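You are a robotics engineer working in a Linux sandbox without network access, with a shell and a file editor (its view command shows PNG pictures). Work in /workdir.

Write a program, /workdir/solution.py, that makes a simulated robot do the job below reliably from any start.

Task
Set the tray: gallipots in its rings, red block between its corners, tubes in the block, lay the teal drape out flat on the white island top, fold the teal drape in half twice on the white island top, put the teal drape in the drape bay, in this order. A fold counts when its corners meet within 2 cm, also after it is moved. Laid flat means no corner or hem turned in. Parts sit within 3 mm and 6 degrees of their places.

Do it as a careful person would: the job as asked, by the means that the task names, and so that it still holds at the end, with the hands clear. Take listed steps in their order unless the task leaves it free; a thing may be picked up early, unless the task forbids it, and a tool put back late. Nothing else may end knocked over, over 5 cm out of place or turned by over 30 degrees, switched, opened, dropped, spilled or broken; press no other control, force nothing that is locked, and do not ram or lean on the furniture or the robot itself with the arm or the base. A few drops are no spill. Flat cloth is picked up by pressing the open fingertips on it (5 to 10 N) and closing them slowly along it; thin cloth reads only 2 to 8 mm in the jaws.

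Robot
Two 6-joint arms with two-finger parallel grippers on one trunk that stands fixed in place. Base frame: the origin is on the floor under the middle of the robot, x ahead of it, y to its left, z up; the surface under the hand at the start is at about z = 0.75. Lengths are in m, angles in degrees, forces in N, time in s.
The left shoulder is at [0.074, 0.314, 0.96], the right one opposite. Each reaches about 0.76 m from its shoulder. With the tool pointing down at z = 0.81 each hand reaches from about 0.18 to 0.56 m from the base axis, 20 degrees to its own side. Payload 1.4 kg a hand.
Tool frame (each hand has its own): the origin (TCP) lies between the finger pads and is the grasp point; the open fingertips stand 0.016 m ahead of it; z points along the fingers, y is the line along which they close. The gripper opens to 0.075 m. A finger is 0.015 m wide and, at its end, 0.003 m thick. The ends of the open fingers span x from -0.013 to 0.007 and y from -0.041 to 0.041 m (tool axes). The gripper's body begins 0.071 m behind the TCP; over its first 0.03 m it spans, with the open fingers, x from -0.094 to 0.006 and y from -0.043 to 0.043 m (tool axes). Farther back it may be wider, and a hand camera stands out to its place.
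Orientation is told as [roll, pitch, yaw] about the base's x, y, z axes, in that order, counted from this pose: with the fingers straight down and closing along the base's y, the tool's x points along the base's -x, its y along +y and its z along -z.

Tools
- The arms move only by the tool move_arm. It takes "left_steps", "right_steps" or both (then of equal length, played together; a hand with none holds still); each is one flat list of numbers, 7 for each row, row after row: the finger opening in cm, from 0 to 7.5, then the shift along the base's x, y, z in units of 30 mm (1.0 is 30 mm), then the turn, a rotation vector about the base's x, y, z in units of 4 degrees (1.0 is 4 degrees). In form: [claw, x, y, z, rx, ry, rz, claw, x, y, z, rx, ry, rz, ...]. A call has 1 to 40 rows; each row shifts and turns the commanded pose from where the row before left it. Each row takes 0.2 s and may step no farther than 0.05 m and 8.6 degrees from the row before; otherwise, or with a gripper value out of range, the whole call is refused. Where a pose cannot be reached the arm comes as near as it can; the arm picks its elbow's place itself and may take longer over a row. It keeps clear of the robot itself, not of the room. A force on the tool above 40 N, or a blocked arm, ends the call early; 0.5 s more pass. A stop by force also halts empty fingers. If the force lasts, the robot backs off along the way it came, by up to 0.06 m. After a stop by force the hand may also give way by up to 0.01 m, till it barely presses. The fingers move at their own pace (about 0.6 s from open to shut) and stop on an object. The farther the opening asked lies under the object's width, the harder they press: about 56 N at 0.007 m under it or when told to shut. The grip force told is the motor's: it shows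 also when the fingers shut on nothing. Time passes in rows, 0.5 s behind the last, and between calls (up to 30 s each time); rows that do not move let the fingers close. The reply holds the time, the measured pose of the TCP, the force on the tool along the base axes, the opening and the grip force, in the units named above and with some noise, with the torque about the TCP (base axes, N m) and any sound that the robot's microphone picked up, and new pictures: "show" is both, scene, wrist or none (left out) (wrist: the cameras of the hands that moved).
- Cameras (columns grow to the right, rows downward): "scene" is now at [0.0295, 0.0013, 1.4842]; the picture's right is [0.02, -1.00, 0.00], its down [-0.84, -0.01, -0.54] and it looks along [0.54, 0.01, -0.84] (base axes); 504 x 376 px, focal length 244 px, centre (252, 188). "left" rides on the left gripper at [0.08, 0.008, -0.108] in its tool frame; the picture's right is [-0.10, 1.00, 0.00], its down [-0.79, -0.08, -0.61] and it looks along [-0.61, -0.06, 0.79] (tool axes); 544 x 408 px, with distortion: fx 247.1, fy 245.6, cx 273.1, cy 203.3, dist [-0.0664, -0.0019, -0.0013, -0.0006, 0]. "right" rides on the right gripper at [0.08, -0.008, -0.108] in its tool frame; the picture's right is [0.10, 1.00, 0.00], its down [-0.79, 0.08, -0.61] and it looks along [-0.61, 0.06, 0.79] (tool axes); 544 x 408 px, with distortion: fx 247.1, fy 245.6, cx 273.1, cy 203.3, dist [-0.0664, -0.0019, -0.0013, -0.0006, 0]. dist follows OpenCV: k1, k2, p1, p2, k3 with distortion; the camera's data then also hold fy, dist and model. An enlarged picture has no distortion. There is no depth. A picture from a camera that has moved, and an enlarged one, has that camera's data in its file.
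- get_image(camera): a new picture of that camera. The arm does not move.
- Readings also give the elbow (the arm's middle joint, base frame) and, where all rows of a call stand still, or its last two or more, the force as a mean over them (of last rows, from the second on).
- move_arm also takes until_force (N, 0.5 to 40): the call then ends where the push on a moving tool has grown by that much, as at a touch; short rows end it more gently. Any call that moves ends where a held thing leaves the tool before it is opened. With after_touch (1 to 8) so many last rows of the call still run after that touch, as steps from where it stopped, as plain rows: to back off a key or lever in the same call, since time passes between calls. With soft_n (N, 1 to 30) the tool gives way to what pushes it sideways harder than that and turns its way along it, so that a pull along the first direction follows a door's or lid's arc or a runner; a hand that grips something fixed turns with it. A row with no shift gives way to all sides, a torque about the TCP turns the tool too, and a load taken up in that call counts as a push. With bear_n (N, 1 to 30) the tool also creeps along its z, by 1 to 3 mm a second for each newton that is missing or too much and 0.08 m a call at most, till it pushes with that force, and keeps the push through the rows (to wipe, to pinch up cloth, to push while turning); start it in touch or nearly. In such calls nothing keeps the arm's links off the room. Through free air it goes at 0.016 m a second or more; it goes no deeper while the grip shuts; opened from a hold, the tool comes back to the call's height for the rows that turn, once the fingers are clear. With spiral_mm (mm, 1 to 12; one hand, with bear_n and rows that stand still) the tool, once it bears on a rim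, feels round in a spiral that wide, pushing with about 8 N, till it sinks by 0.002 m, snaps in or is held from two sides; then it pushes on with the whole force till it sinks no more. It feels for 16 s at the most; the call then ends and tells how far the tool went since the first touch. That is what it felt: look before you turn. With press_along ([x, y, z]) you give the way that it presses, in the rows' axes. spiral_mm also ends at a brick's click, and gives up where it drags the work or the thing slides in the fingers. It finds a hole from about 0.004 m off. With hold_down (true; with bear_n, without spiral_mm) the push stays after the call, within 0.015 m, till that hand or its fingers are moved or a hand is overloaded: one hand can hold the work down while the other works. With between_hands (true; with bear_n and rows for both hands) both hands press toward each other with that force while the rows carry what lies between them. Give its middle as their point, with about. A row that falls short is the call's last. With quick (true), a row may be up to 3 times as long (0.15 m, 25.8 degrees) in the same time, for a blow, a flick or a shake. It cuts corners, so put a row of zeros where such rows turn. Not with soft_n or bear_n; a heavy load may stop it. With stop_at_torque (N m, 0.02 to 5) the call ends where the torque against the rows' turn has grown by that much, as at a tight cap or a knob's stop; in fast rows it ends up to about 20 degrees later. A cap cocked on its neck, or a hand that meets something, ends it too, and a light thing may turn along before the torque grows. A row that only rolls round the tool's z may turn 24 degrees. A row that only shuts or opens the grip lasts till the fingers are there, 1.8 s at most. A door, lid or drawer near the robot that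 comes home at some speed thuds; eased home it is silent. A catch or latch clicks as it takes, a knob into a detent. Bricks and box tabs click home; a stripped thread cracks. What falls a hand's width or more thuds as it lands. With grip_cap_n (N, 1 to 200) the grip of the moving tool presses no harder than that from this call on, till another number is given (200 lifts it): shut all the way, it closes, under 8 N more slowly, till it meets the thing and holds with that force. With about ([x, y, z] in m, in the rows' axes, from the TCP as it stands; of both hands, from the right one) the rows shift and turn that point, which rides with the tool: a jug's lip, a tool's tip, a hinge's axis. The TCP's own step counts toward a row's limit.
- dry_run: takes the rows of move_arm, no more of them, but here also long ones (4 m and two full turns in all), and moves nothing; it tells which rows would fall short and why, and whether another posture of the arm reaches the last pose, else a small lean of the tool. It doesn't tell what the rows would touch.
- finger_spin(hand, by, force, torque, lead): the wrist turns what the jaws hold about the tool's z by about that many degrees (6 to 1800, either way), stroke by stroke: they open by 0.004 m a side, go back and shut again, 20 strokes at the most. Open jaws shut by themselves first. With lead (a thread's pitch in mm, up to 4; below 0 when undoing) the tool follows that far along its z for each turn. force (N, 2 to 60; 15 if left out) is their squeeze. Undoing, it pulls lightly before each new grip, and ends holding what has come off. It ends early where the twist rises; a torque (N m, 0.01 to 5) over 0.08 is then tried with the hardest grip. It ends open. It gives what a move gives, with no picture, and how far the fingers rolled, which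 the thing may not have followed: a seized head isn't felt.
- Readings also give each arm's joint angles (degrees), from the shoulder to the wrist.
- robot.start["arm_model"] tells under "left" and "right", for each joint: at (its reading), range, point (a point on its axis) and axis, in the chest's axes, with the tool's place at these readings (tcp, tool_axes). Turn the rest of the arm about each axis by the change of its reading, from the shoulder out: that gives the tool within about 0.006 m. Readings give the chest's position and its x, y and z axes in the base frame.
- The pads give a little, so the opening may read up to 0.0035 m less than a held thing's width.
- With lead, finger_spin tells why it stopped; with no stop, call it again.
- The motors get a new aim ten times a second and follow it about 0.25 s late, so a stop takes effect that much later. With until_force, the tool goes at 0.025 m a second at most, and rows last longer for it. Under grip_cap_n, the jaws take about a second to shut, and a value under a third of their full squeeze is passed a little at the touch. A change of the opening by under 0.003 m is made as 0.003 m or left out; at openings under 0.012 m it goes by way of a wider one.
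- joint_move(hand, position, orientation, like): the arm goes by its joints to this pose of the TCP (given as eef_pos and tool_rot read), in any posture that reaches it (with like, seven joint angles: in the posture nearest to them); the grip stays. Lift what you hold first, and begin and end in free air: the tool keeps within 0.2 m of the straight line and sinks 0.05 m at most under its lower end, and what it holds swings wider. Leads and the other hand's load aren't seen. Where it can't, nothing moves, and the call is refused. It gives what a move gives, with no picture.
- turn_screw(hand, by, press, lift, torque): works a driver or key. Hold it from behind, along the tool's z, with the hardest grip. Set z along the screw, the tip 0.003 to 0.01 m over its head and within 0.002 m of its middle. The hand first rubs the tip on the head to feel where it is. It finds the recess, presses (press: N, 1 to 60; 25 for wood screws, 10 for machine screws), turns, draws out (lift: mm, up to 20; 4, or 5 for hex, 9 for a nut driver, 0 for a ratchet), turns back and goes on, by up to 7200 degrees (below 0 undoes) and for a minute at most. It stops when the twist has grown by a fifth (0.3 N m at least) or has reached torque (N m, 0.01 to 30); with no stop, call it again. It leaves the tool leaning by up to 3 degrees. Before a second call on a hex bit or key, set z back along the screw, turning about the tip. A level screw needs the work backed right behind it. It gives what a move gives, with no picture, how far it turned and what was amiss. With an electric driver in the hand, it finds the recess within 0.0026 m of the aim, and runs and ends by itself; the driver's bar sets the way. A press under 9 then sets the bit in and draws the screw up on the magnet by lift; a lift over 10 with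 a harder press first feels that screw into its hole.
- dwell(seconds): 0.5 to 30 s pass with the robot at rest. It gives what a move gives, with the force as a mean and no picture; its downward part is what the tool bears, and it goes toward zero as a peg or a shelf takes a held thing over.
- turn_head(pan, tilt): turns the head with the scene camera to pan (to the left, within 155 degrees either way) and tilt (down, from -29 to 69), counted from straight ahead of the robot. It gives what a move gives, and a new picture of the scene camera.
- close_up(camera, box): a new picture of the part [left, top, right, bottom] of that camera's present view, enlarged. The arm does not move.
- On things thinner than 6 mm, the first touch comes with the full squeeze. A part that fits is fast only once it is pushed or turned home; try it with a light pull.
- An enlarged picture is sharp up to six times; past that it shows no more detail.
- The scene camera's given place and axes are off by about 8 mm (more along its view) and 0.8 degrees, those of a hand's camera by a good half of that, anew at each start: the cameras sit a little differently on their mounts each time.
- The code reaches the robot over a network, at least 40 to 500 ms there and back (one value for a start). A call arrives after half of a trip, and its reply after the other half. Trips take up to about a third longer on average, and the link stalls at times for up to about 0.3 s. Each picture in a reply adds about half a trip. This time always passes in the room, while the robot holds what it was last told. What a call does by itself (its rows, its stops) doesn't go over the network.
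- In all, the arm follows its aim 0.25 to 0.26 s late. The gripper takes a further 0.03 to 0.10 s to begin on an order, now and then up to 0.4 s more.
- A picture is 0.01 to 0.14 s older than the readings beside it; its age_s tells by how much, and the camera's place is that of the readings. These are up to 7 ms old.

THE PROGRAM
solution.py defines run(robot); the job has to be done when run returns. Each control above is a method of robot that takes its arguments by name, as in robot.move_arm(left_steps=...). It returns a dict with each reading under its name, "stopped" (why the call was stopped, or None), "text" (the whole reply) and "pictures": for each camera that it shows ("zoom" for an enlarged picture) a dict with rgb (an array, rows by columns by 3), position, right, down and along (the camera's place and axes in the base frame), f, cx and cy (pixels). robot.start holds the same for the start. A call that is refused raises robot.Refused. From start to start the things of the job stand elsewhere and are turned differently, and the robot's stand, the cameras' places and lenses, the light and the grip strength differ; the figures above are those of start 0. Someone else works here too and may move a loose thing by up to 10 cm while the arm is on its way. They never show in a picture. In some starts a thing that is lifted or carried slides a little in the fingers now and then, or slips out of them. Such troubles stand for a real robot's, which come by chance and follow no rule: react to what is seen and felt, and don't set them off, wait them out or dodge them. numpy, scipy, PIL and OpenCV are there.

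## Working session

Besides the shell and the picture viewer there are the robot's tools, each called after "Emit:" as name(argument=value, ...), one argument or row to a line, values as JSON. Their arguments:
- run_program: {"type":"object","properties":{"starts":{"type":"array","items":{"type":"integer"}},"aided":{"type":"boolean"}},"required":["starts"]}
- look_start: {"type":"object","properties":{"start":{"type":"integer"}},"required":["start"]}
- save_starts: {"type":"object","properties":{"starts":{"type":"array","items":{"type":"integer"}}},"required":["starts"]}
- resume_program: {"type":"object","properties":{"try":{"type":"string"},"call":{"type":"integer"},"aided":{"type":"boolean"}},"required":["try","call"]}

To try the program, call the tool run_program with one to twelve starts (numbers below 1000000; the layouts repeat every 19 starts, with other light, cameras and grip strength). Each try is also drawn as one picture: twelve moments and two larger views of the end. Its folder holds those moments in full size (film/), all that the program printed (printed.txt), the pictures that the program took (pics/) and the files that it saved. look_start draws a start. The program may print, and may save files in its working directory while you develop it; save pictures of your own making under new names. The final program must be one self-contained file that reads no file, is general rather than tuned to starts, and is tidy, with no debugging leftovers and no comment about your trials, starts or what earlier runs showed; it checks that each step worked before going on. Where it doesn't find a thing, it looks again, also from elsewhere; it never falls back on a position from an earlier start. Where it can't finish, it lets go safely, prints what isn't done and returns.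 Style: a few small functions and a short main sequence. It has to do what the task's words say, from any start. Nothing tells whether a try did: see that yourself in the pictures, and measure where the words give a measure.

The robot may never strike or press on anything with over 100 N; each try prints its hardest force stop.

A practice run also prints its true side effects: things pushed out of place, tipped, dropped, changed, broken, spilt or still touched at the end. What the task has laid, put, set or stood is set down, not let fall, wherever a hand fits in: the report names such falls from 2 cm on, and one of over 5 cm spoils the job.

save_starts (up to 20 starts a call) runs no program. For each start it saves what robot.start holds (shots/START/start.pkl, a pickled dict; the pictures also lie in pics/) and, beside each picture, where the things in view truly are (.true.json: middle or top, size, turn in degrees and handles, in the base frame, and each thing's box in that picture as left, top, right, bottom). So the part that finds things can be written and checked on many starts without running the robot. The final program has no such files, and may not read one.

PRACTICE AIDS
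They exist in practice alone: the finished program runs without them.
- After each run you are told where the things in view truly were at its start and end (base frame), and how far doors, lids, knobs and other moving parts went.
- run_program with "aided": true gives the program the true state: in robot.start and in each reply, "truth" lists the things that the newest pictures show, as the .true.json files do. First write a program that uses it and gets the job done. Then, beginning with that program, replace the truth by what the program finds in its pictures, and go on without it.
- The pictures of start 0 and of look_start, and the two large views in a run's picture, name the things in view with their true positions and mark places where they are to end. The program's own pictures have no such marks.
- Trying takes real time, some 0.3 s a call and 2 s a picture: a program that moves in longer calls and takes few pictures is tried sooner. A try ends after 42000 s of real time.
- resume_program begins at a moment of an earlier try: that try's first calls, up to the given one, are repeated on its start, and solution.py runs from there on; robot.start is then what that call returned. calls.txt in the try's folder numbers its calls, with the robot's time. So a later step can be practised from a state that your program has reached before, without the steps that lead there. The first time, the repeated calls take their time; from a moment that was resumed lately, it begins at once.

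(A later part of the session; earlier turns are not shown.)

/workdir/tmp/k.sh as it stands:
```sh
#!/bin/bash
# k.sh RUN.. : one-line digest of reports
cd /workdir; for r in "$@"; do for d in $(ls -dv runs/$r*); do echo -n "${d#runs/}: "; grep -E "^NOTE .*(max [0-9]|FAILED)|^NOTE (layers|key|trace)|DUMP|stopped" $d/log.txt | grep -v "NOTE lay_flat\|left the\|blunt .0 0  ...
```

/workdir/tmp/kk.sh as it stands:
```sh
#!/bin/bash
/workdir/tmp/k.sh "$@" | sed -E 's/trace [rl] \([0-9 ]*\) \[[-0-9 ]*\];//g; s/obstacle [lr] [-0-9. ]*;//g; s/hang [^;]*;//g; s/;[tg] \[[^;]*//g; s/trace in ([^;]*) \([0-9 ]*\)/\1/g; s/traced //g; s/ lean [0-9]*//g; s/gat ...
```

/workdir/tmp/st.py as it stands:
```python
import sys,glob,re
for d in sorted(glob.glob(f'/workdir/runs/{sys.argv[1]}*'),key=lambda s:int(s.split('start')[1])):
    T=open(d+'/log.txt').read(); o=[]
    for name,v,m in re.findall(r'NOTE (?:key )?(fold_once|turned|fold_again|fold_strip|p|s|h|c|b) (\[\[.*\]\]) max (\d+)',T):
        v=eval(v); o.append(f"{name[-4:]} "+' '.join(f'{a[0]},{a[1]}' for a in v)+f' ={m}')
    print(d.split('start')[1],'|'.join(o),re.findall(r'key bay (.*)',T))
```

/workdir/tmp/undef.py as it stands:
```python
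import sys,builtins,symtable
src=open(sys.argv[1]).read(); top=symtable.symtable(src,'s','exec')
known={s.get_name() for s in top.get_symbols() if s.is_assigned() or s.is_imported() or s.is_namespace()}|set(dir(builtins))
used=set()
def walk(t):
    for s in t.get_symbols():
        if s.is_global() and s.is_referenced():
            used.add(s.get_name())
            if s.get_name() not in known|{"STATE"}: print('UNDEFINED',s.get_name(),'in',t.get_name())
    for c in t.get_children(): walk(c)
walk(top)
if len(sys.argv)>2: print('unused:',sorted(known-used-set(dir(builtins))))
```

Emit:
run_program(
  starts=[94,95,96,97,98,99,100,101,102,103,104,105],
  aided=true,
)

```text
start 94: the program ran to its end; ended at 475 s after 246 calls; force stops 0; side effects: none; picture: runs/112_start94/film.png
truly, at the start (base frame, m): steel gallipot middle [0.264, 0.394, 0.765], turned 2.0 degrees; steel gallipot middle [0.339, 0.383, 0.765], turned -96.0 degrees; red tube block middle [0.463, 0.364, 0.764], turned -113.0 degrees; flushing tube middle [0.559, 0.379, 0.794], turned -73.0 degrees; flushing tube middle [0.601, 0.392, 0.794], turned -73.0 degrees; teal drape middle [0.411, -0.253, 0.756], its own corners [[0.267, -0.152, 0.751], [0.363, -0.491, 0.751], [0.529, -0.342, 0.751], [0.439, -0.018, 0.751]], 48% lying open; white island top top [0.475, -0.165, 0.75], turned -90.0 degrees; drape bay top [0.486, 0.18, 0.754], turned -90.0 degrees; transfer tray middle [0.428, 0.18, 0.76], turned -90.0 degrees; island labels drawer middle [0.36, 0.115, 0.617], slid to 0.0 (shut 0.0, open 0.361)
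truly, at the end (base frame, m): steel gallipot middle [0.264, 0.394, 0.765], turned 2.0 degrees; steel gallipot middle [0.339, 0.383, 0.765], turned -96.0 degrees; red tube block middle [0.463, 0.364, 0.764], turned -113.0 degrees; flushing tube middle [0.559, 0.379, 0.794], turned -73.0 degrees; flushing tube middle [0.601, 0.392, 0.794], turned -73.0 degrees; teal drape middle [0.491, 0.19, 0.759], its own corners [[0.581, 0.091, 0.757], [0.585, 0.098, 0.757], [0.575, 0.093, 0.76], [0.58, 0.093, 0.755]], 25% lying open; white island top top [0.475, -0.165, 0.75], turned -90.0 degrees; drape bay top [0.486, 0.18, 0.754], turned -90.0 degrees; island denuding drawer middle [0.36, -0.495, 0.617], slid to 0.0 (shut 0.0, open 0.361); yellow carry incubator lid middle [0.329, -0.905, 0.913], turned to -0.0 degrees (shut 0.0, open 95.0); yellow carry incubator middle [0.34, -0.905, 0.838], turned 90.0 degrees
truly, parts that move: island labels drawer slides from 0 (shut) to 361 (open) mm: 0 at the start, 0 to 0 on the way, 0 at the end; island denuding drawer slides from 0 (shut) to 361 (open) mm: 0 at the start, 0 to 0 on the way, 0 at the end; yellow carry incubator lid turns from 0 (shut) to 95 (open) degrees: -0 at the start, -0 to -0 on the way, -0 at the end; island tissue drawer slides from 0 (shut) to 361 (open) mm: 0 at the start, 0 to 0 on the way, 0 at the end; island blocks drawer slides from 0 (shut) to 361 (open) mm: 0 at the start, 0 to 0 on the way, 0 at the end; island third cable flap turns from 0 (shut) to 95 (open) degrees: -0 at the start, -0 to -0 on the way, -0 at the end; island fourth cable flap turns from 0 (shut) to 95 (open) degrees: -0 at the start, -0 to -0 on the way, -0 at the end

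start 95: the program ran to its end; ended at 521 s after 256 calls; force stops 0; side effects: none; picture: runs/112_start95/film.png
truly, at the start (base frame, m): steel gallipot middle [0.287, 0.375, 0.765], turned -32.0 degrees; steel gallipot middle [0.36, 0.375, 0.765], turned -90.0 degrees; red tube block middle [0.425, 0.362, 0.764], turned -100.0 degrees; flushing tube middle [0.519, 0.37, 0.794], turned -107.0 degrees; flushing tube middle [0.561, 0.357, 0.794], turned -107.0 degrees; teal drape middle [0.434, -0.245, 0.756], its own corners [[0.354, -0.088, 0.751], [0.28, -0.433, 0.751], [0.496, -0.38, 0.751], [0.569, -0.05, 0.751]], 48% lying open; white island top top [0.475, -0.165, 0.75], turned -90.0 degrees; drape bay top [0.486, 0.18, 0.754], turned -90.0 degrees; transfer tray middle [0.428, 0.18, 0.76], turned -90.0 degrees; island labels drawer middle [0.36, 0.115, 0.617], slid to 0.0 (shut 0.0, open 0.361); white tube stand middle [0.54, 0.363, 0.763], turned -107.0 degrees
truly, at the end (base frame, m): steel gallipot middle [0.287, 0.375, 0.765], turned -32.0 degrees; steel gallipot middle [0.36, 0.375, 0.765], turned -90.0 degrees; red tube block middle [0.425, 0.362, 0.764], turned -100.0 degrees; flushing tube middle [0.519, 0.37, 0.794], turned -107.0 degrees; flushing tube middle [0.561, 0.357, 0.794], turned -107.0 degrees; teal drape middle [0.488, 0.181, 0.759], its own corners [[0.569, 0.073, 0.757], [0.57, 0.075, 0.758], [0.56, 0.076, 0.76], [0.567, 0.08, 0.755]], 26% lying open; white island top top [0.475, -0.165, 0.75], turned -90.0 degrees; drape bay top [0.486, 0.18, 0.754], turned -90.0 degrees; island denuding drawer middle [0.36, -0.495, 0.617], slid to 0.0 (shut 0.0, open 0.361); yellow carry incubator lid middle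 [0.329, -0.905, 0.913], turned to -0.0 degrees (shut 0.0, open 95.0); yellow carry incubator middle [0.34, -0.905, 0.838], turned 90.0 degrees; white tube stand middle [0.54, 0.363, 0.763], turned -107.0 degrees; yellow carry incubator power switch middle [0.472, -0.843, 0.807], turned to -11.0 degrees (shut -11.0, open 11.0)
truly, parts that move: island labels drawer slides from 0 (shut) to 361 (open) mm: 0 at the start, 0 to 0 on the way, 0 at the end; island denuding drawer slides from 0 (shut) to 361 (open) mm: 0 at the start, 0 to 0 on the way, 0 at the end; yellow carry incubator lid turns from 0 (shut) to 95 (open) degrees: -0 at the start, -0 to -0 on the way, -0 at the end; island tissue drawer slides from 0 (shut) to 361 (open) mm: 0 at the start, 0 to 0 on the way, 0 at the end; yellow carry incubator power switch turns from -11 (shut) to 11 (open) degrees: -11 at the start, -11 to -11 on the way, -11 at the end; island fourth cable flap turns from 0 (shut) to 95 (open) degrees: -0 at the start, -0 to -0 on the way, -0 at the end; island blocks drawer slides from 0 (shut) to 361 (open) mm: 0 at the start, 0 to 0 on the way, 0 at the end; island third cable flap turns from 0 (shut) to 95 (open) degrees: -0 at the start, -0 to -0 on the way, -0 at the end

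start 96: the program ran to its end; ended at 453 s after 248 calls; force stops 0; side effects: none; picture: runs/112_start96/film.png
truly, at the start (base frame, m): steel gallipot middle [0.282, 0.377, 0.765], turned 84.0 degrees; steel gallipot middle [0.344, 0.351, 0.765], turned -84.0 degrees; red tube block middle [0.429, 0.376, 0.764], turned -93.0 degrees; flushing tube middle [0.496, 0.386, 0.794], turned -88.0 degrees; flushing tube middle [0.54, 0.387, 0.794], turned -88.0 degrees; teal drape middle [0.413, -0.225, 0.756], its own corners [[0.325, -0.072, 0.751], [0.269, -0.42, 0.751], [0.482, -0.356, 0.751], [0.538, -0.023, 0.752]], 47% lying open; white island top top [0.475, -0.165, 0.75], turned -90.0 degrees; drape bay top [0.486, 0.18, 0.754], turned -90.0 degrees; transfer tray middle [0.428, 0.18, 0.76], turned -90.0 degrees; white tube stand middle [0.518, 0.387, 0.763], turned -88.0 degrees; island labels drawer middle [0.36, 0.115, 0.617], slid to 0.0 (shut 0.0, open 0.361)
truly, at the end (base frame, m): steel gallipot middle [0.282, 0.377, 0.765], turned 84.0 degrees; steel gallipot middle [0.344, 0.351, 0.765], turned -84.0 degrees; red tube block middle [0.429, 0.376, 0.764], turned -93.0 degrees; flushing tube middle [0.496, 0.386, 0.794], turned -88.0 degrees; flushing tube middle [0.54, 0.387, 0.794], turned -88.0 degrees; teal drape middle [0.488, 0.187, 0.76], its own corners [[0.571, 0.082, 0.757], [0.576, 0.088, 0.757], [0.565, 0.085, 0.76], [0.572, 0.091, 0.755]], 25% lying open; white island top top [0.475, -0.165, 0.75], turned -90.0 degrees; drape bay top [0.486, 0.18, 0.754], turned -90.0 degrees; island denuding drawer middle [0.36, -0.495, 0.617], slid to 0.0 (shut 0.0, open 0.361); yellow carry incubator lid middle [0.329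, -0.905, 0.913], turned to -0.0 degrees (shut 0.0, open 95.0); white tube stand middle [0.518, 0.387, 0.763], turned -88.0 degrees; yellow carry incubator middle [0.34, -0.905, 0.838], turned 90.0 degrees; yellow carry incubator power switch middle [0.472, -0.843, 0.807], turned to -11.0 degrees (shut -11.0, open 11.0)
truly, parts that move: island labels drawer slides from 0 (shut) to 361 (open) mm: 0 at the start, 0 to 0 on the way, 0 at the end; island denuding drawer slides from 0 (shut) to 361 (open) mm: 0 at the start, 0 to 0 on the way, 0 at the end; yellow carry incubator lid turns from 0 (shut) to 95 (open) degrees: -0 at the start, -0 to -0 on the way, -0 at the end; island tissue drawer slides from 0 (shut) to 361 (open) mm: 0 at the start, 0 to 0 on the way, 0 at the end; island blocks drawer slides from 0 (shut) to 361 (open) mm: 0 at the start, 0 to 0 on the way, 0 at the end; yellow carry incubator power switch turns from -11 (shut) to 11 (open) degrees: -11 at the start, -11 to -11 on the way, -11 at the end; island fourth cable flap turns from 0 (shut) to 95 (open) degrees: -0 at the start, -0 to -0 on the way, -0 at the end; island third cable flap turns from 0 (shut) to 95 (open) degrees: -0 at the start, -0 to -0 on the way, -0 at the end

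start 97: the program ran to its end; ended at 482 s after 275 calls; force stops 0; side effects: none; picture: runs/112_start97/film.png
truly, at the start (base frame, m): steel gallipot middle [0.286, 0.352, 0.765], turned -104.0 degrees; steel gallipot middle [0.37, 0.327, 0.765], turned -84.0 degrees; red tube block middle [0.484, 0.326, 0.764], turned -111.0 degrees; flushing tube middle [0.573, 0.314, 0.794], turned -62.0 degrees; flushing tube middle [0.612, 0.335, 0.794], turned -62.0 degrees; teal drape middle [0.353, -0.274, 0.756], its own corners [[0.236, -0.142, 0.751], [0.249, -0.494, 0.751], [0.446, -0.39, 0.751], [0.435, -0.053, 0.751]], 48% lying open; white island top top [0.475, -0.215, 0.75], turned -90.0 degrees; drape bay top [0.486, 0.13, 0.754], turned -90.0 degrees; transfer tray middle [0.428, 0.13, 0.76], turned -90.0 degrees; island labels drawer middle [0.36, 0.065, 0.617], slid to 0.0 (shut 0.0, open 0.361); white tube stand middle [0.593, 0.324, 0.763], turned -62.0 degrees
truly, at the end (base frame, m): steel gallipot middle [0.286, 0.352, 0.765], turned -104.0 degrees; steel gallipot middle [0.37, 0.327, 0.765], turned -84.0 degrees; red tube block middle [0.484, 0.326, 0.764], turned -111.0 degrees; flushing tube middle [0.573, 0.314, 0.794], turned -62.0 degrees; flushing tube middle [0.612, 0.335, 0.794], turned -62.0 degrees; teal drape middle [0.485, 0.129, 0.76], its own corners [[0.551, 0.02, 0.762], [0.569, 0.023, 0.757], [0.561, 0.023, 0.767], [0.557, 0.029, 0.755]], 27% lying open; white island top top [0.475, -0.215, 0.75], turned -90.0 degrees; drape bay top [0.486, 0.13, 0.754], turned -90.0 degrees; island denuding drawer middle [0.36, -0.545, 0.617], slid to 0.0 (shut 0.0, open 0.361)
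truly, parts that move: island labels drawer slides from 0 (shut) to 361 (open) mm: 0 at the start, 0 to 0 on the way, 0 at the end; island denuding drawer slides from 0 (shut) to 361 (open) mm: 0 at the start, 0 to 0 on the way, 0 at the end; yellow carry incubator lid turns from 0 (shut) to 95 (open) degrees: -0 at the start, -0 to -0 on the way, -0 at the end; island tissue drawer slides from 0 (shut) to 361 (open) mm: 0 at the start, 0 to 0 on the way, 0 at the end; island blocks drawer slides from 0 (shut) to 361 (open) mm: 0 at the start, 0 to 0 on the way, 0 at the end; island fourth cable flap turns from 0 (shut) to 95 (open) degrees: -0 at the start, -0 to -0 on the way, -0 at the end; island third cable flap turns from 0 (shut) to 95 (open) degrees: -0 at the start, -0 to -0 on the way, -0 at the end

start 98: the program ran to its end; ended at 488 s after 270 calls; force stops 0; side effects: none; picture: runs/112_start98/film.png
truly, at the start (base frame, m): steel gallipot middle [0.314, 0.423, 0.765], turned 122.0 degrees; steel gallipot middle [0.399, 0.449, 0.765], turned -63.0 degrees; red tube block middle [0.531, 0.421, 0.764], turned -99.0 degrees; flushing tube middle [0.629, 0.447, 0.794], turned -86.0 degrees; flushing tube middle [0.673, 0.45, 0.794], turned -86.0 degrees; teal drape middle [0.429, -0.178, 0.756], its own corners [[0.363, -0.015, 0.751], [0.259, -0.352, 0.751], [0.479, -0.318, 0.751], [0.58, 0.004, 0.751]], 47% lying open; white island top top [0.525, -0.115, 0.75], turned -90.0 degrees; drape bay top [0.536, 0.23, 0.754], turned -90.0 degrees; transfer tray middle [0.478, 0.23, 0.76], turned -90.0 degrees; island labels drawer middle [0.41, 0.165, 0.617], slid to 0.0 (shut 0.0, open 0.361)
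truly, at the end (base frame, m): steel gallipot middle [0.314, 0.423, 0.765], turned 122.0 degrees; steel gallipot middle [0.399, 0.449, 0.765], turned -63.0 degrees; red tube block middle [0.531, 0.421, 0.764], turned -99.0 degrees; flushing tube middle [0.629, 0.447, 0.794], turned -86.0 degrees; flushing tube middle [0.673, 0.45, 0.794], turned -86.0 degrees; teal drape middle [0.524, 0.239, 0.761], its own corners [[0.597, 0.128, 0.757], [0.598, 0.144, 0.758], [0.59, 0.133, 0.761], [0.593, 0.118, 0.755]], 25% lying open; white island top top [0.525, -0.115, 0.75], turned -90.0 degrees; drape bay top [0.536, 0.23, 0.754], turned -90.0 degrees; yellow carry incubator lid middle [0.379, -0.855, 0.913], turned to -0.0 degrees (shut 0.0, open 95.0); island denuding drawer middle [0.41, -0.445, 0.617], slid to 0.0 (shut 0.0, open 0.361); yellow carry incubator middle [0.39, -0.855, 0.838], turned 90.0 degrees; yellow carry incubator power switch middle [0.522, -0.793, 0.807], turned to -11.0 degrees (shut -11.0, open 11.0); yellow carry incubator latch middle [0.497, -0.855, 0.933], turned to 0.0 degrees (shut 0.0, open 90.0); transfer tray middle [0.478, 0.23, 0.76], turned -90.0 degrees
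truly, parts that move: island labels drawer slides from 0 (shut) to 361 (open) mm: 0 at the start, 0 to 0 on the way, 0 at the end; island denuding drawer slides from 0 (shut) to 361 (open) mm: 0 at the start, 0 to 0 on the way, 0 at the end; yellow carry incubator lid turns from 0 (shut) to 95 (open) degrees: -0 at the start, -0 to -0 on the way, -0 at the end; island tissue drawer slides from 0 (shut) to 361 (open) mm: 0 at the start, 0 to 0 on the way, 0 at the end; island blocks drawer slides from 0 (shut) to 361 (open) mm: 0 at the start, 0 to 0 on the way, 0 at the end; yellow carry incubator latch turns from 0 (shut) to 90 (open) degrees: 0 at the start, 0 to 0 on the way, 0 at the end; yellow carry incubator power switch turns from -11 (shut) to 11 (open) degrees: -11 at the start, -11 to -11 on the way, -11 at the end; island fourth cable flap turns from 0 (shut) to 95 (open) degrees: -0 at the start, -0 to -0 on the way, -0 at the end

start 99: the program ran to its end; ended at 255 s after 115 calls; force stops 0; side effects: none; picture: runs/112_start99/film.png
truly, at the start (base frame, m): steel gallipot middle [0.306, 0.308, 0.765], turned -158.0 degrees; steel gallipot middle [0.438, 0.328, 0.765], turned -105.0 degrees; red tube block middle [0.497, 0.331, 0.764], turned -91.0 degrees; flushing tube middle [0.553, 0.345, 0.794], turned -90.0 degrees; flushing tube middle [0.597, 0.345, 0.794], turned -90.0 degrees; teal drape middle [0.443, -0.259, 0.756], its own corners [[0.305, -0.148, 0.751], [0.378, -0.493, 0.751], [0.554, -0.357, 0.751], [0.486, -0.026, 0.751]], 47% lying open; white island top top [0.525, -0.215, 0.75], turned -90.0 degrees; drape bay top [0.536, 0.13, 0.754], turned -90.0 degrees; transfer tray middle [0.478, 0.13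, 0.76], turned -90.0 degrees; white tube stand middle [0.575, 0.345, 0.763], turned -90.0 degrees; island labels drawer middle [0.41, 0.065, 0.617], slid to 0.0 (shut 0.0, open 0.361)
truly, at the end (base frame, m): steel gallipot middle [0.306, 0.308, 0.765], turned -158.0 degrees; steel gallipot middle [0.438, 0.328, 0.765], turned -105.0 degrees; red tube block middle [0.497, 0.331, 0.764], turned -91.0 degrees; flushing tube middle [0.553, 0.345, 0.794], turned -90.0 degrees; flushing tube middle [0.597, 0.345, 0.794], turned -90.0 degrees; teal drape middle [0.59, -0.194, 0.754], its own corners [[0.785, -0.238, 0.765], [0.443, -0.32, 0.763], [0.436, -0.315, 0.751], [0.783, -0.232, 0.751]], 46% lying open; white island top top [0.525, -0.215, 0.75], turned -90.0 degrees; drape bay top [0.536, 0.13, 0.754], turned -90.0 degrees; island denuding drawer middle [0.41, -0.545, 0.617], slid to 0.0 (shut 0.0, open 0.361)
truly, parts that move: island labels drawer slides from 0 (shut) to 361 (open) mm: 0 at the start, 0 to 0 on the way, 0 at the end; island denuding drawer slides from 0 (shut) to 361 (open) mm: 0 at the start, 0 to 0 on the way, 0 at the end; island tissue drawer slides from 0 (shut) to 361 (open) mm: 0 at the start, 0 to 0 on the way, 0 at the end; island blocks drawer slides from 0 (shut) to 361 (open) mm: 0 at the start, 0 to 0 on the way, 0 at the end; island fourth cable flap turns from 0 (shut) to 95 (open) degrees: -0 at the start, -0 to -0 on the way, -0 at the end; island third cable flap turns from 0 (shut) to 95 (open) degrees: -0 at the start, -0 to -0 on the way, -0 at the end
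Stopped because the first fold came apart as the drape was turned. Not done: fold it in half again, put the drape in its bay.

start 100: the program ran to its end; ended at 475 s after 254 calls; force stops 0; side effects: none; picture: runs/112_start100/film.png
truly, at the start (base frame, m): steel gallipot middle [0.297, 0.436, 0.765], turned -108.0 degrees; steel gallipot middle [0.391, 0.409, 0.765], turned -100.0 degrees; red tube block middle [0.505, 0.425, 0.764], turned -90.0 degrees; flushing tube middle [0.578, 0.427, 0.794], turned -68.0 degrees; flushing tube middle [0.619, 0.443, 0.794], turned -68.0 degrees; teal drape middle [0.461, -0.187, 0.756], its own corners [[0.399, -0.021, 0.751], [0.286, -0.355, 0.751], [0.508, -0.327, 0.751], [0.617, -0.009, 0.751]], 48% lying open; white island top top [0.525, -0.115, 0.75], turned -90.0 degrees; drape bay top [0.536, 0.23, 0.754], turned -90.0 degrees; transfer tray middle [0.478, 0.23, 0.76], turned -90.0 degrees; island labels drawer middle [0.41, 0.165, 0.617], slid to 0.0 (shut 0.0, open 0.361)
truly, at the end (base frame, m): steel gallipot middle [0.297, 0.436, 0.765], turned -108.0 degrees; steel gallipot middle [0.391, 0.409, 0.765], turned -100.0 degrees; red tube block middle [0.505, 0.425, 0.764], turned -90.0 degrees; flushing tube middle [0.578, 0.427, 0.794], turned -68.0 degrees; flushing tube middle [0.619, 0.443, 0.794], turned -68.0 degrees; teal drape middle [0.521, 0.22, 0.762], its own corners [[0.575, 0.104, 0.765], [0.606, 0.118, 0.755], [0.598, 0.119, 0.758], [0.573, 0.106, 0.756]], 24% lying open; white island top top [0.525, -0.115, 0.75], turned -90.0 degrees; drape bay top [0.536, 0.23, 0.754], turned -90.0 degrees; yellow carry incubator lid middle [0.379, -0.855, 0.913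], turned to -0.0 degrees (shut 0.0, open 95.0); yellow carry incubator middle [0.39, -0.855, 0.838], turned 90.0 degrees; island denuding drawer middle [0.41, -0.445, 0.617], slid to 0.0 (shut 0.0, open 0.361)
truly, parts that move: island labels drawer slides from 0 (shut) to 361 (open) mm: 0 at the start, 0 to 0 on the way, 0 at the end; island denuding drawer slides from 0 (shut) to 361 (open) mm: 0 at the start, 0 to 0 on the way, 0 at the end; yellow carry incubator lid turns from 0 (shut) to 95 (open) degrees: -0 at the start, -0 to -0 on the way, -0 at the end; island tissue drawer slides from 0 (shut) to 361 (open) mm: 0 at the start, 0 to 0 on the way, 0 at the end; island fourth cable flap turns from 0 (shut) to 95 (open) degrees: -0 at the start, -0 to -0 on the way, -0 at the end; island blocks drawer slides from 0 (shut) to 361 (open) mm: 0 at the start, 0 to 0 on the way, 0 at the end; island third cable flap turns from 0 (shut) to 95 (open) degrees: -0 at the start, -0 to -0 on the way, -0 at the end

start 101: the program ran to its end; ended at 433 s after 242 calls; force stops 0; side effects: none; picture: runs/112_start101/film.png
truly, at the start (base frame, m): steel gallipot middle [0.335, 0.45, 0.765], turned -66.0 degrees; steel gallipot middle [0.407, 0.444, 0.765], turned -100.0 degrees; red tube block middle [0.478, 0.443, 0.764], turned -91.0 degrees; flushing tube middle [0.542, 0.437, 0.794], turned -93.0 degrees; flushing tube middle [0.586, 0.435, 0.794], turned -93.0 degrees; teal drape middle [0.432, -0.176, 0.756], its own corners [[0.348, -0.021, 0.751], [0.283, -0.368, 0.751], [0.497, -0.309, 0.751], [0.562, 0.022, 0.751]], 48% lying open; white island top top [0.525, -0.115, 0.75], turned -90.0 degrees; drape bay top [0.536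, 0.23, 0.754], turned -90.0 degrees; transfer tray middle [0.478, 0.23, 0.76], turned -90.0 degrees; island labels drawer middle [0.41, 0.165, 0.617], slid to 0.0 (shut 0.0, open 0.361); white tube stand middle [0.564, 0.436, 0.763], turned -93.0 degrees
truly, at the end (base frame, m): steel gallipot middle [0.335, 0.45, 0.765], turned -66.0 degrees; steel gallipot middle [0.407, 0.444, 0.765], turned -100.0 degrees; red tube block middle [0.478, 0.443, 0.764], turned -91.0 degrees; flushing tube middle [0.542, 0.437, 0.794], turned -93.0 degrees; flushing tube middle [0.586, 0.435, 0.794], turned -93.0 degrees; teal drape middle [0.534, 0.223, 0.76], its own corners [[0.604, 0.115, 0.757], [0.611, 0.11, 0.758], [0.6, 0.111, 0.76], [0.6, 0.12, 0.755]], 26% lying open; white island top top [0.525, -0.115, 0.75], turned -90.0 degrees; drape bay top [0.536, 0.23, 0.754], turned -90.0 degrees; yellow carry incubator lid middle [0.379, -0.855, 0.913], turned to -0.0 degrees (shut 0.0, open 95.0); island denuding drawer middle [0.41, -0.445, 0.617], slid to 0.0 (shut 0.0, open 0.361); yellow carry incubator middle [0.39, -0.855, 0.838], turned 90.0 degrees; white tube stand middle [0.564, 0.436, 0.763], turned -93.0 degrees
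truly, parts that move: island labels drawer slides from 0 (shut) to 361 (open) mm: 0 at the start, 0 to 0 on the way, 0 at the end; yellow carry incubator lid turns from 0 (shut) to 95 (open) degrees: -0 at the start, -0 to -0 on the way, -0 at the end; island denuding drawer slides from 0 (shut) to 361 (open) mm: 0 at the start, 0 to 0 on the way, 0 at the end; island tissue drawer slides from 0 (shut) to 361 (open) mm: 0 at the start, 0 to 0 on the way, 0 at the end; island blocks drawer slides from 0 (shut) to 361 (open) mm: 0 at the start, 0 to 0 on the way, 0 at the end; island fourth cable flap turns from 0 (shut) to 95 (open) degrees: -0 at the start, -0 to -0 on the way, -0 at the end; island third cable flap turns from 0 (shut) to 95 (open) degrees: -0 at the start, -0 to -0 on the way, -0 at the end

start 102: the program ran to its end; ended at 499 s after 242 calls; force stops 0; side effects: none; picture: runs/112_start102/film.png
truly, at the start (base frame, m): steel gallipot middle [0.292, 0.447, 0.765], turned -98.0 degrees; steel gallipot middle [0.354, 0.402, 0.765], turned -90.0 degrees; red tube block middle [0.469, 0.431, 0.764], turned -92.0 degrees; flushing tube middle [0.595, 0.449, 0.794], turned -102.0 degrees; flushing tube middle [0.638, 0.44, 0.794], turned -102.0 degrees; teal drape middle [0.428, -0.198, 0.756], its own corners [[0.322, -0.057, 0.751], [0.308, -0.41, 0.751], [0.512, -0.32, 0.751], [0.527, 0.017, 0.751]], 47% lying open; white island top top [0.525, -0.115, 0.75], turned -90.0 degrees; drape bay top [0.536, 0.23, 0.754], turned -90.0 degrees; transfer tray middle [0.478, 0.23, 0.76], turned -90.0 degrees; island labels drawer middle [0.41, 0.165, 0.617], slid to 0.0 (shut 0.0, open 0.361)
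truly, at the end (base frame, m): steel gallipot middle [0.292, 0.447, 0.765], turned -98.0 degrees; steel gallipot middle [0.354, 0.402, 0.765], turned -90.0 degrees; red tube block middle [0.469, 0.431, 0.764], turned -92.0 degrees; flushing tube middle [0.595, 0.449, 0.794], turned -102.0 degrees; flushing tube middle [0.638, 0.44, 0.794], turned -102.0 degrees; teal drape middle [0.532, 0.233, 0.76], its own corners [[0.614, 0.128, 0.757], [0.619, 0.136, 0.758], [0.605, 0.129, 0.761], [0.615, 0.132, 0.755]], 25% lying open; white island top top [0.525, -0.115, 0.75], turned -90.0 degrees; drape bay top [0.536, 0.23, 0.754], turned -90.0 degrees; yellow carry incubator lid middle [0.379, -0.855, 0.913], turned to -0.0 degrees (shut 0.0, open 95.0); island denuding drawer middle [0.41, -0.445, 0.617], slid to 0.0 (shut 0.0, open 0.361); yellow carry incubator middle [0.39, -0.855, 0.838], turned 90.0 degrees
truly, parts that move: island labels drawer slides from 0 (shut) to 361 (open) mm: 0 at the start, 0 to 0 on the way, 0 at the end; island denuding drawer slides from 0 (shut) to 361 (open) mm: 0 at the start, 0 to 0 on the way, 0 at the end; yellow carry incubator lid turns from 0 (shut) to 95 (open) degrees: -0 at the start, -0 to -0 on the way, -0 at the end; island tissue drawer slides from 0 (shut) to 361 (open) mm: 0 at the start, 0 to 0 on the way, 0 at the end; island blocks drawer slides from 0 (shut) to 361 (open) mm: 0 at the start, 0 to 0 on the way, 0 at the end; island fourth cable flap turns from 0 (shut) to 95 (open) degrees: -0 at the start, -0 to -0 on the way, -0 at the end; island third cable flap turns from 0 (shut) to 95 (open) degrees: -0 at the start, -0 to -0 on the way, -0 at the end

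start 103: the program ran to its end; ended at 433 s after 243 calls; force stops 0; side effects: none; picture: runs/112_start103/film.png
truly, at the start (base frame, m): steel gallipot middle [0.248, 0.361, 0.765], turned -91.0 degrees; steel gallipot middle [0.371, 0.371, 0.765], turned -70.0 degrees; red tube block middle [0.494, 0.393, 0.764], turned -120.0 degrees; flushing tube middle [0.58, 0.377, 0.794], turned -67.0 degrees; flushing tube middle [0.621, 0.395, 0.794], turned -67.0 degrees; teal drape middle [0.418, -0.247, 0.756], its own corners [[0.322, -0.099, 0.751], [0.283, -0.45, 0.751], [0.492, -0.375, 0.751], [0.533, -0.041, 0.751]], 48% lying open; white island top top [0.475, -0.165, 0.75], turned -90.0 degrees; drape bay top [0.486, 0.18, 0.754], turned -90.0 degrees; transfer tray middle [0.428, 0.18, 0.76], turned -90.0 degrees; island labels drawer middle [0.36, 0.115, 0.617], slid to 0.0 (shut 0.0, open 0.361)
truly, at the end (base frame, m): steel gallipot middle [0.248, 0.361, 0.765], turned -91.0 degrees; steel gallipot middle [0.371, 0.371, 0.765], turned -70.0 degrees; red tube block middle [0.494, 0.393, 0.764], turned -120.0 degrees; flushing tube middle [0.58, 0.377, 0.794], turned -67.0 degrees; flushing tube middle [0.621, 0.395, 0.794], turned -67.0 degrees; teal drape middle [0.488, 0.176, 0.759], its own corners [[0.561, 0.069, 0.756], [0.57, 0.065, 0.758], [0.565, 0.074, 0.761], [0.559, 0.075, 0.755]], 26% lying open; white island top top [0.475, -0.165, 0.75], turned -90.0 degrees; drape bay top [0.486, 0.18, 0.754], turned -90.0 degrees; island denuding drawer middle [0.36, -0.495, 0.617], slid to 0.0 (shut 0.0, open 0.361); yellow carry incubator lid middle [0.329, -0.905, 0.913], turned to -0.0 degrees (shut 0.0, open 95.0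); yellow carry incubator middle [0.34, -0.905, 0.838], turned 90.0 degrees
truly, parts that move: island labels drawer slides from 0 (shut) to 361 (open) mm: 0 at the start, 0 to 0 on the way, 0 at the end; island denuding drawer slides from 0 (shut) to 361 (open) mm: 0 at the start, 0 to 0 on the way, 0 at the end; yellow carry incubator lid turns from 0 (shut) to 95 (open) degrees: -0 at the start, -0 to -0 on the way, -0 at the end; island tissue drawer slides from 0 (shut) to 361 (open) mm: 0 at the start, 0 to 0 on the way, 0 at the end; island blocks drawer slides from 0 (shut) to 361 (open) mm: 0 at the start, 0 to 0 on the way, 0 at the end; island fourth cable flap turns from 0 (shut) to 95 (open) degrees: -0 at the start, -0 to -0 on the way, -0 at the end; island third cable flap turns from 0 (shut) to 95 (open) degrees: -0 at the start, -0 to -0 on the way, -0 at the end

start 104: the program ran to its end; ended at 443 s after 248 calls; force stops 0; side effects: none; picture: runs/112_start104/film.png
truly, at the start (base frame, m): steel gallipot middle [0.295, 0.306, 0.765], turned -78.0 degrees; steel gallipot middle [0.361, 0.283, 0.765], turned -91.0 degrees; red tube block middle [0.435, 0.279, 0.764], turned -99.0 degrees; flushing tube middle [0.529, 0.255, 0.794], turned -75.0 degrees; flushing tube middle [0.571, 0.266, 0.794], turned -75.0 degrees; teal drape middle [0.462, -0.344, 0.756], its own corners [[0.314, -0.248, 0.751], [0.423, -0.584, 0.751], [0.583, -0.43, 0.751], [0.482, -0.108, 0.751]], 48% lying open; white island top top [0.475, -0.265, 0.75], turned -90.0 degrees; drape bay top [0.486, 0.08, 0.754], turned -90.0 degrees; transfer tray middle [0.428, 0.08, 0.76], turned -90.0 degrees; island labels drawer middle [0.36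, 0.015, 0.617], slid to 0.0 (shut 0.0, open 0.361); white tube stand middle [0.55, 0.261, 0.763], turned -75.0 degrees
truly, at the end (base frame, m): steel gallipot middle [0.295, 0.306, 0.765], turned -78.0 degrees; steel gallipot middle [0.361, 0.283, 0.765], turned -91.0 degrees; red tube block middle [0.435, 0.279, 0.764], turned -99.0 degrees; flushing tube middle [0.529, 0.255, 0.794], turned -75.0 degrees; flushing tube middle [0.571, 0.266, 0.794], turned -75.0 degrees; teal drape middle [0.484, 0.09, 0.76], its own corners [[0.565, -0.02, 0.761], [0.578, 0.003, 0.757], [0.563, -0.008, 0.76], [0.571, -0.008, 0.755]], 26% lying open; white island top top [0.475, -0.265, 0.75], turned -90.0 degrees; drape bay top [0.486, 0.08, 0.754], turned -90.0 degrees; island denuding drawer middle [0.36, -0.595, 0.617], slid to 0.0 (shut 0.0, open 0.361)
truly, parts that move: island labels drawer slides from 0 (shut) to 361 (open) mm: 0 at the start, 0 to 0 on the way, 0 at the end; island denuding drawer slides from 0 (shut) to 361 (open) mm: 0 at the start, 0 to 0 on the way, 0 at the end; island tissue drawer slides from 0 (shut) to 361 (open) mm: 0 at the start, 0 to 0 on the way, 0 at the end; island third cable flap turns from 0 (shut) to 95 (open) degrees: -0 at the start, -0 to -0 on the way, -0 at the end; island blocks drawer slides from 0 (shut) to 361 (open) mm: 0 at the start, 0 to 0 on the way, 0 at the end; island fourth cable flap turns from 0 (shut) to 95 (open) degrees: -0 at the start, -0 to -0 on the way, -0 at the end

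start 105: the program ran to its end; ended at 444 s after 238 calls; force stops 0; side effects: none; picture: runs/112_start105/film.png
truly, at the start (base frame, m): steel gallipot middle [0.323, 0.312, 0.765], turned 144.0 degrees; steel gallipot middle [0.421, 0.3, 0.765], turned -82.0 degrees; red tube block middle [0.497, 0.337, 0.764], turned -100.0 degrees; flushing tube middle [0.571, 0.342, 0.794], turned -99.0 degrees; flushing tube middle [0.615, 0.335, 0.794], turned -99.0 degrees; teal drape middle [0.485, -0.261, 0.756], its own corners [[0.338, -0.164, 0.751], [0.444, -0.501, 0.751], [0.605, -0.347, 0.751], [0.507, -0.026, 0.751]], 47% lying open; white island top top [0.525, -0.215, 0.75], turned -90.0 degrees; drape bay top [0.536, 0.13, 0.754], turned -90.0 degrees; transfer tray middle [0.478, 0.13, 0.76], turned -90.0 degrees; island labels drawer middle [0.41, 0.065, 0.617], slid to 0.0 (shut 0.0, open 0.361); white tube stand middle [0.593, 0.339, 0.763], turned -99.0 degrees
truly, at the end (base frame, m): steel gallipot middle [0.323, 0.312, 0.765], turned 144.0 degrees; steel gallipot middle [0.421, 0.3, 0.765], turned -82.0 degrees; red tube block middle [0.497, 0.337, 0.764], turned -100.0 degrees; flushing tube middle [0.571, 0.342, 0.794], turned -99.0 degrees; flushing tube middle [0.615, 0.335, 0.794], turned -99.0 degrees; teal drape middle [0.541, 0.137, 0.759], its own corners [[0.632, 0.039, 0.757], [0.628, 0.038, 0.758], [0.622, 0.034, 0.76], [0.632, 0.046, 0.755]], 25% lying open; white island top top [0.525, -0.215, 0.75], turned -90.0 degrees; drape bay top [0.536, 0.13, 0.754], turned -90.0 degrees; island denuding drawer middle [0.41, -0.545, 0.617], slid to 0.0 (shut 0.0, open 0.361)
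truly, parts that move: island labels drawer slides from 0 (shut) to 361 (open) mm: 0 at the start, 0 to 0 on the way, 0 at the end; island denuding drawer slides from 0 (shut) to 361 (open) mm: 0 at the start, 0 to 0 on the way, 0 at the end; island tissue drawer slides from 0 (shut) to 361 (open) mm: 0 at the start, 0 to 0 on the way, 0 at the end; island blocks drawer slides from 0 (shut) to 361 (open) mm: 0 at the start, 0 to 0 on the way, 0 at the end; island third cable flap turns from 0 (shut) to 95 (open) degrees: -0 at the start, -0 to -0 on the way, -0 at the end; island fourth cable flap turns from 0 (shut) to 95 (open) degrees: -0 at the start, -0 to -0 on the way, -0 at the end
```

```bash
cd /workdir && cat f.sh && ./tmp/kk.sh 112 2>/dev/null | cut -c1-220 | head -60; python3 tmp/st.py 112
```

```text
#!/bin/bash
# final build: parts without the development hooks
cd /workdir; python3 - <<'PY'
import re,glob
s=''.join(open(f).read() for f in sorted(glob.glob('dev/p[0-9]_*.py')))
s=re.sub(r'^ *log\(.*\n','',s,flags=re.M)
s=re.sub(r"\bV\('\w+', ((?:[^()]|\([^()]*\))*)\)",r'\1',s)
s=re.sub(r'\n{4,}','\n\n\n',s)
open('solution.py','w').write(s)
PY
python3 -m py_compile solution.py && python3 tmp/undef.py solution.py x; wc solution.py
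112_94: V 1;@21;@56;fold_once [-8 -3 24,5 9 13] max 25;@93;turned [-1 2 21,7 -6 14] max 21;@105;G 22 [ 8. 13.];[183 45 40];r 26;[155 41 48];l 24;fold_again [3 -7 2,9 -1 2,2 -4 5] max 9;@196;p [3 -7 2,6 -1 2,-4 -4 5] max 
112_95: V 1;@21;@54;lip 258;[-46 -16 10,9 15 12] max 49;fold_once [2 -4 17,10 15 12] max 21;@98;turned [1 -3 17,11 -11 11] max 19;@112;G 27 [14. 16.];[168 52 40];r 25;[143 49 54];l 25;fold_again [4 -9 1,5 -10 3,0 -6 5] m
112_96: V 2;@21;@56;fold_once [-32 -12 22,4 10 16] max 40;@91;turned [-3 -2 19,8 -4 15] max 19;@103;G 22 [ 8. 12.];[181 49 40];r 25;[153 45 63];l 25;fold_again [-1 -12 1,7 -5 2,1 -7 4] max 12;@198;p [0 -13 2,4 -6 2,-5 -8
112_97: V 1;@21;@59;lip 173;[-57 -27 31,10 14 13] max 70;fold_once [-5 -8 18,11 12 13] max 20;@111;turned [-5 4 18,11 -12 13] max 20;@123;G 33 [13. 10.];[164 42 46];r 26;[141 47 48];l 23;fold_again [-7 -11 7,15 -6 0,8 -7
112_98: V 2;@23;@64;fold_once [-16 5 18,-6 11 18] max 24;@99;turned [4 11 12,10 7 18] max 21;@111;G 32 [ 6. 11.];[167 53 40];r 2;missed;[166 60 40];r 24;[159 44 63];l 28;fold_again [4 6 3,0 22 2,0 10 9] max 22;@219;p [4 
112_99: V 1;@21;@52;fold_once [4 -3 17,6 8 12] max 17;@87;turned [3 -8 12,8 -6 11] max 14;@99;FAILED Failed(the first fold came apart as the drape was turned) fold_again 1800 make_room 1777 check_size 1700;
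112_100: V 2;@21;@56;fold_once [0 -1 17,8 7 12] max 17;@93;turned [0 -3 15,6 -8 12] max 15;@107;G 24 [10. 11.];[163 47 40];r 24;[138 46 48];l 24;fold_again [0 -10 2,22 10 0,13 16 3] max 29;@200;p [0 -10 2,22 10 0,13 15 2
112_101: V 1;@21;@52;fold_once [-5 1 22,8 10 14] max 22;@87;turned [2 3 21,7 -10 14] max 21;@99;G 4 [ 7. 13.];[168 41 40];r 25;[148 55 48];l 25;fold_again [2 -7 1,9 -11 3,1 -10 5] max 14;@190;p [2 -7 1,9 -11 3,0 -11 5] m
112_102: V 2;@23;@54;fold_once [-3 -2 20,4 9 16] max 20;@89;turned [0 0 19,8 -5 16] max 19;@101;G 26 [ 6. 13.];[169 43 40];r 26;[160 52 54];l 26;fold_again [0 -8 2,4 -2 2,-7 -8 6] max 13;@194;p [0 -8 2,4 -2 2,-8 -6 6] ma
112_103: V 1;@21;@52;fold_once [-4 -2 23,6 9 16] max 23;@87;turned [0 1 21,9 -7 15] max 21;@99;G 26 [12. 7.];[158 41 40];r 26;[136 50 48];l 23;fold_again [2 -9 1,12 -13 2,9 -2 6] max 17;@190;p [3 -8 1,12 -13 2,9 -2 6] ma
112_104: V 2;@21;@52;fold_once [1 -9 19,1 8 17] max 21;@95;turned [-6 -6 20,7 0 15] max 21;@107;G 2 [ 9. 10.];[181 32 40];r 24;[159 39 73];l 24;clearance 0.023;fold_again [-3 -12 13,9 12 0,0 -1 6] max 29;@198;p [-3 -13 1
112_105: V 1;@21;@51;fold_once [-1 -2 21,8 6 12] max 21;@86;turned [-1 -3 19,6 -8 12] max 19;@98;G 27 [14. 16.];[178 49 40];r 25;[151 51 54];l 25;fold_again [3 -9 2,-1 -10 3,-5 -13 5] max 14;@189;p [2 -9 2,-2 -10 3,-6 -1
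94 once -8,-3 5,9 =25|rned -1,2 7,-6 =21|gain 3,-7 9,-1 2,-4 =9|p 3,-7 6,-1 -4,-4 =10|s 2,-6 6,-2 -5,-3 =11|h 2,-7 6,-2 -5,-4 =11|c 1,-2 5,5 -4,0 =10|b 1,-2 5,5 -5,0 =11 ['[-85, -96] [108, 128]']
95 once 2,-4 10,15 =21|rned 1,-3 11,-11 =19|gain 4,-9 5,-10 0,-6 =11|p 4,-8 4,-8 -3,-5 =9|s 3,-9 3,-9 -4,-5 =9|h 3,-9 4,-9 -4,-6 =10|c 3,-6 3,-4 -6,-3 =9|b 2,-7 3,-5 -7,-4 =10 ['[-99, -104] [119, 115]']
96 once -32,-12 4,10 =40|rned -3,-2 8,-4 =19|gain -1,-12 7,-5 1,-7 =12|p 0,-13 4,-6 -5,-8 =13|s 0,-13 5,-6 -4,-7 =13|h 0,-12 4,-5 -6,-8 =12|c 0,-9 4,-3 -7,-6 =11|b -1,-9 4,-3 -7,-6 =11 ['[-93, -96] [104, 122]']
97 once -5,-8 11,12 =20|rned -5,4 11,-12 =20|gain -7,-11 15,-6 8,-7 =23|p -7,-13 14,-8 5,-9 =21|s -8,-12 13,-7 4,-8 =21|h -8,-12 13,-7 5,-8 =22|c -6,-9 12,-6 4,-6 =18|b -6,-9 12,-6 4,-6 =18 ['[-94, -108] [123, 115]']
98 once -16,5 -6,11 =24|rned 4,11 10,7 =21|gain 4,6 0,22 0,10 =22|p 4,6 0,22 -2,10 =22|s 6,4 6,21 2,10 =21|h 6,5 6,21 0,10 =21|c 4,10 4,26 -3,15 =26|b 4,10 5,26 -3,15 =26 ['[-118, -110] [94, 138]']
99 once 4,-3 6,8 =17|rned 3,-8 8,-6 =14 []
100 once 0,-1 8,7 =17|rned 0,-3 6,-8 =15|gain 0,-10 22,10 13,16 =29|p 0,-10 22,10 13,15 =29|s -2,-9 26,6 19,11 =31|h -2,-9 29,5 22,9 =34|c 2,-2 32,12 25,13 =34|b 2,-2 33,12 25,13 =35 ['[-118, -124] [76, 115]']
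101 once -5,1 8,10 =22|rned 2,3 7,-10 =21|gain 2,-7 9,-11 1,-10 =14|p 2,-7 9,-11 0,-11 =14|s 1,-8 6,-13 -2,-11 =14|h 1,-7 6,-13 -3,-10 =14|c 4,-4 10,-9 -1,-8 =13|b 4,-5 11,-10 0,-9 =15 ['[-103, -118] [116, 117]']
102 once -3,-2 4,9 =20|rned 0,0 8,-5 =19|gain 0,-8 4,-2 -7,-8 =13|p 0,-8 4,-2 -8,-6 =13|s -2,-8 4,-3 -10,-4 =14|h -2,-7 3,-3 -11,-4 =14|c -1,-4 3,4 -10,-3 =15|b -1,-4 4,4 -10,-3 =15 ['[-100, -101] [104, 119]']
103 once -4,-2 6,9 =23|rned 0,1 9,-7 =21|gain 2,-9 12,-13 9,-2 =17|p 3,-8 12,-13 9,-2 =17|s 3,-9 12,-14 9,-3 =18|h 3,-8 12,-13 8,-3 =17|c 2,-6 11,-11 6,-1 =15|b 2,-6 11,-10 6,-1 =15 ['[-91, -113] [123, 114]']
104 once 1,-9 1,8 =21|rned -6,-6 7,0 =21|gain -3,-12 9,12 0,-1 =29|p -3,-13 6,10 -5,-3 =26|s -3,-14 6,9 -5,-3 =26|h -3,-14 6,10 -5,-3 =26|c -6,-13 7,10 -8,-1 =26|b -6,-12 7,11 -8,0 =26 ['[-94, -99] [108, 125]']
105 once -1,-2 8,6 =21|rned -1,-3 6,-8 =19|gain 3,-9 -1,-10 -5,-13 =14|p 2,-9 -2,-10 -6,-13 =15|s 0,-10 -4,-10 -9,-12 =15|h 0,-10 -4,-10 -10,-12 =16|c 0,-8 -3,-9 -9,-12 =15|b 0,-7 -4,-8 -10,-12 =16 ['[-84, -95] [105, 119]']
```

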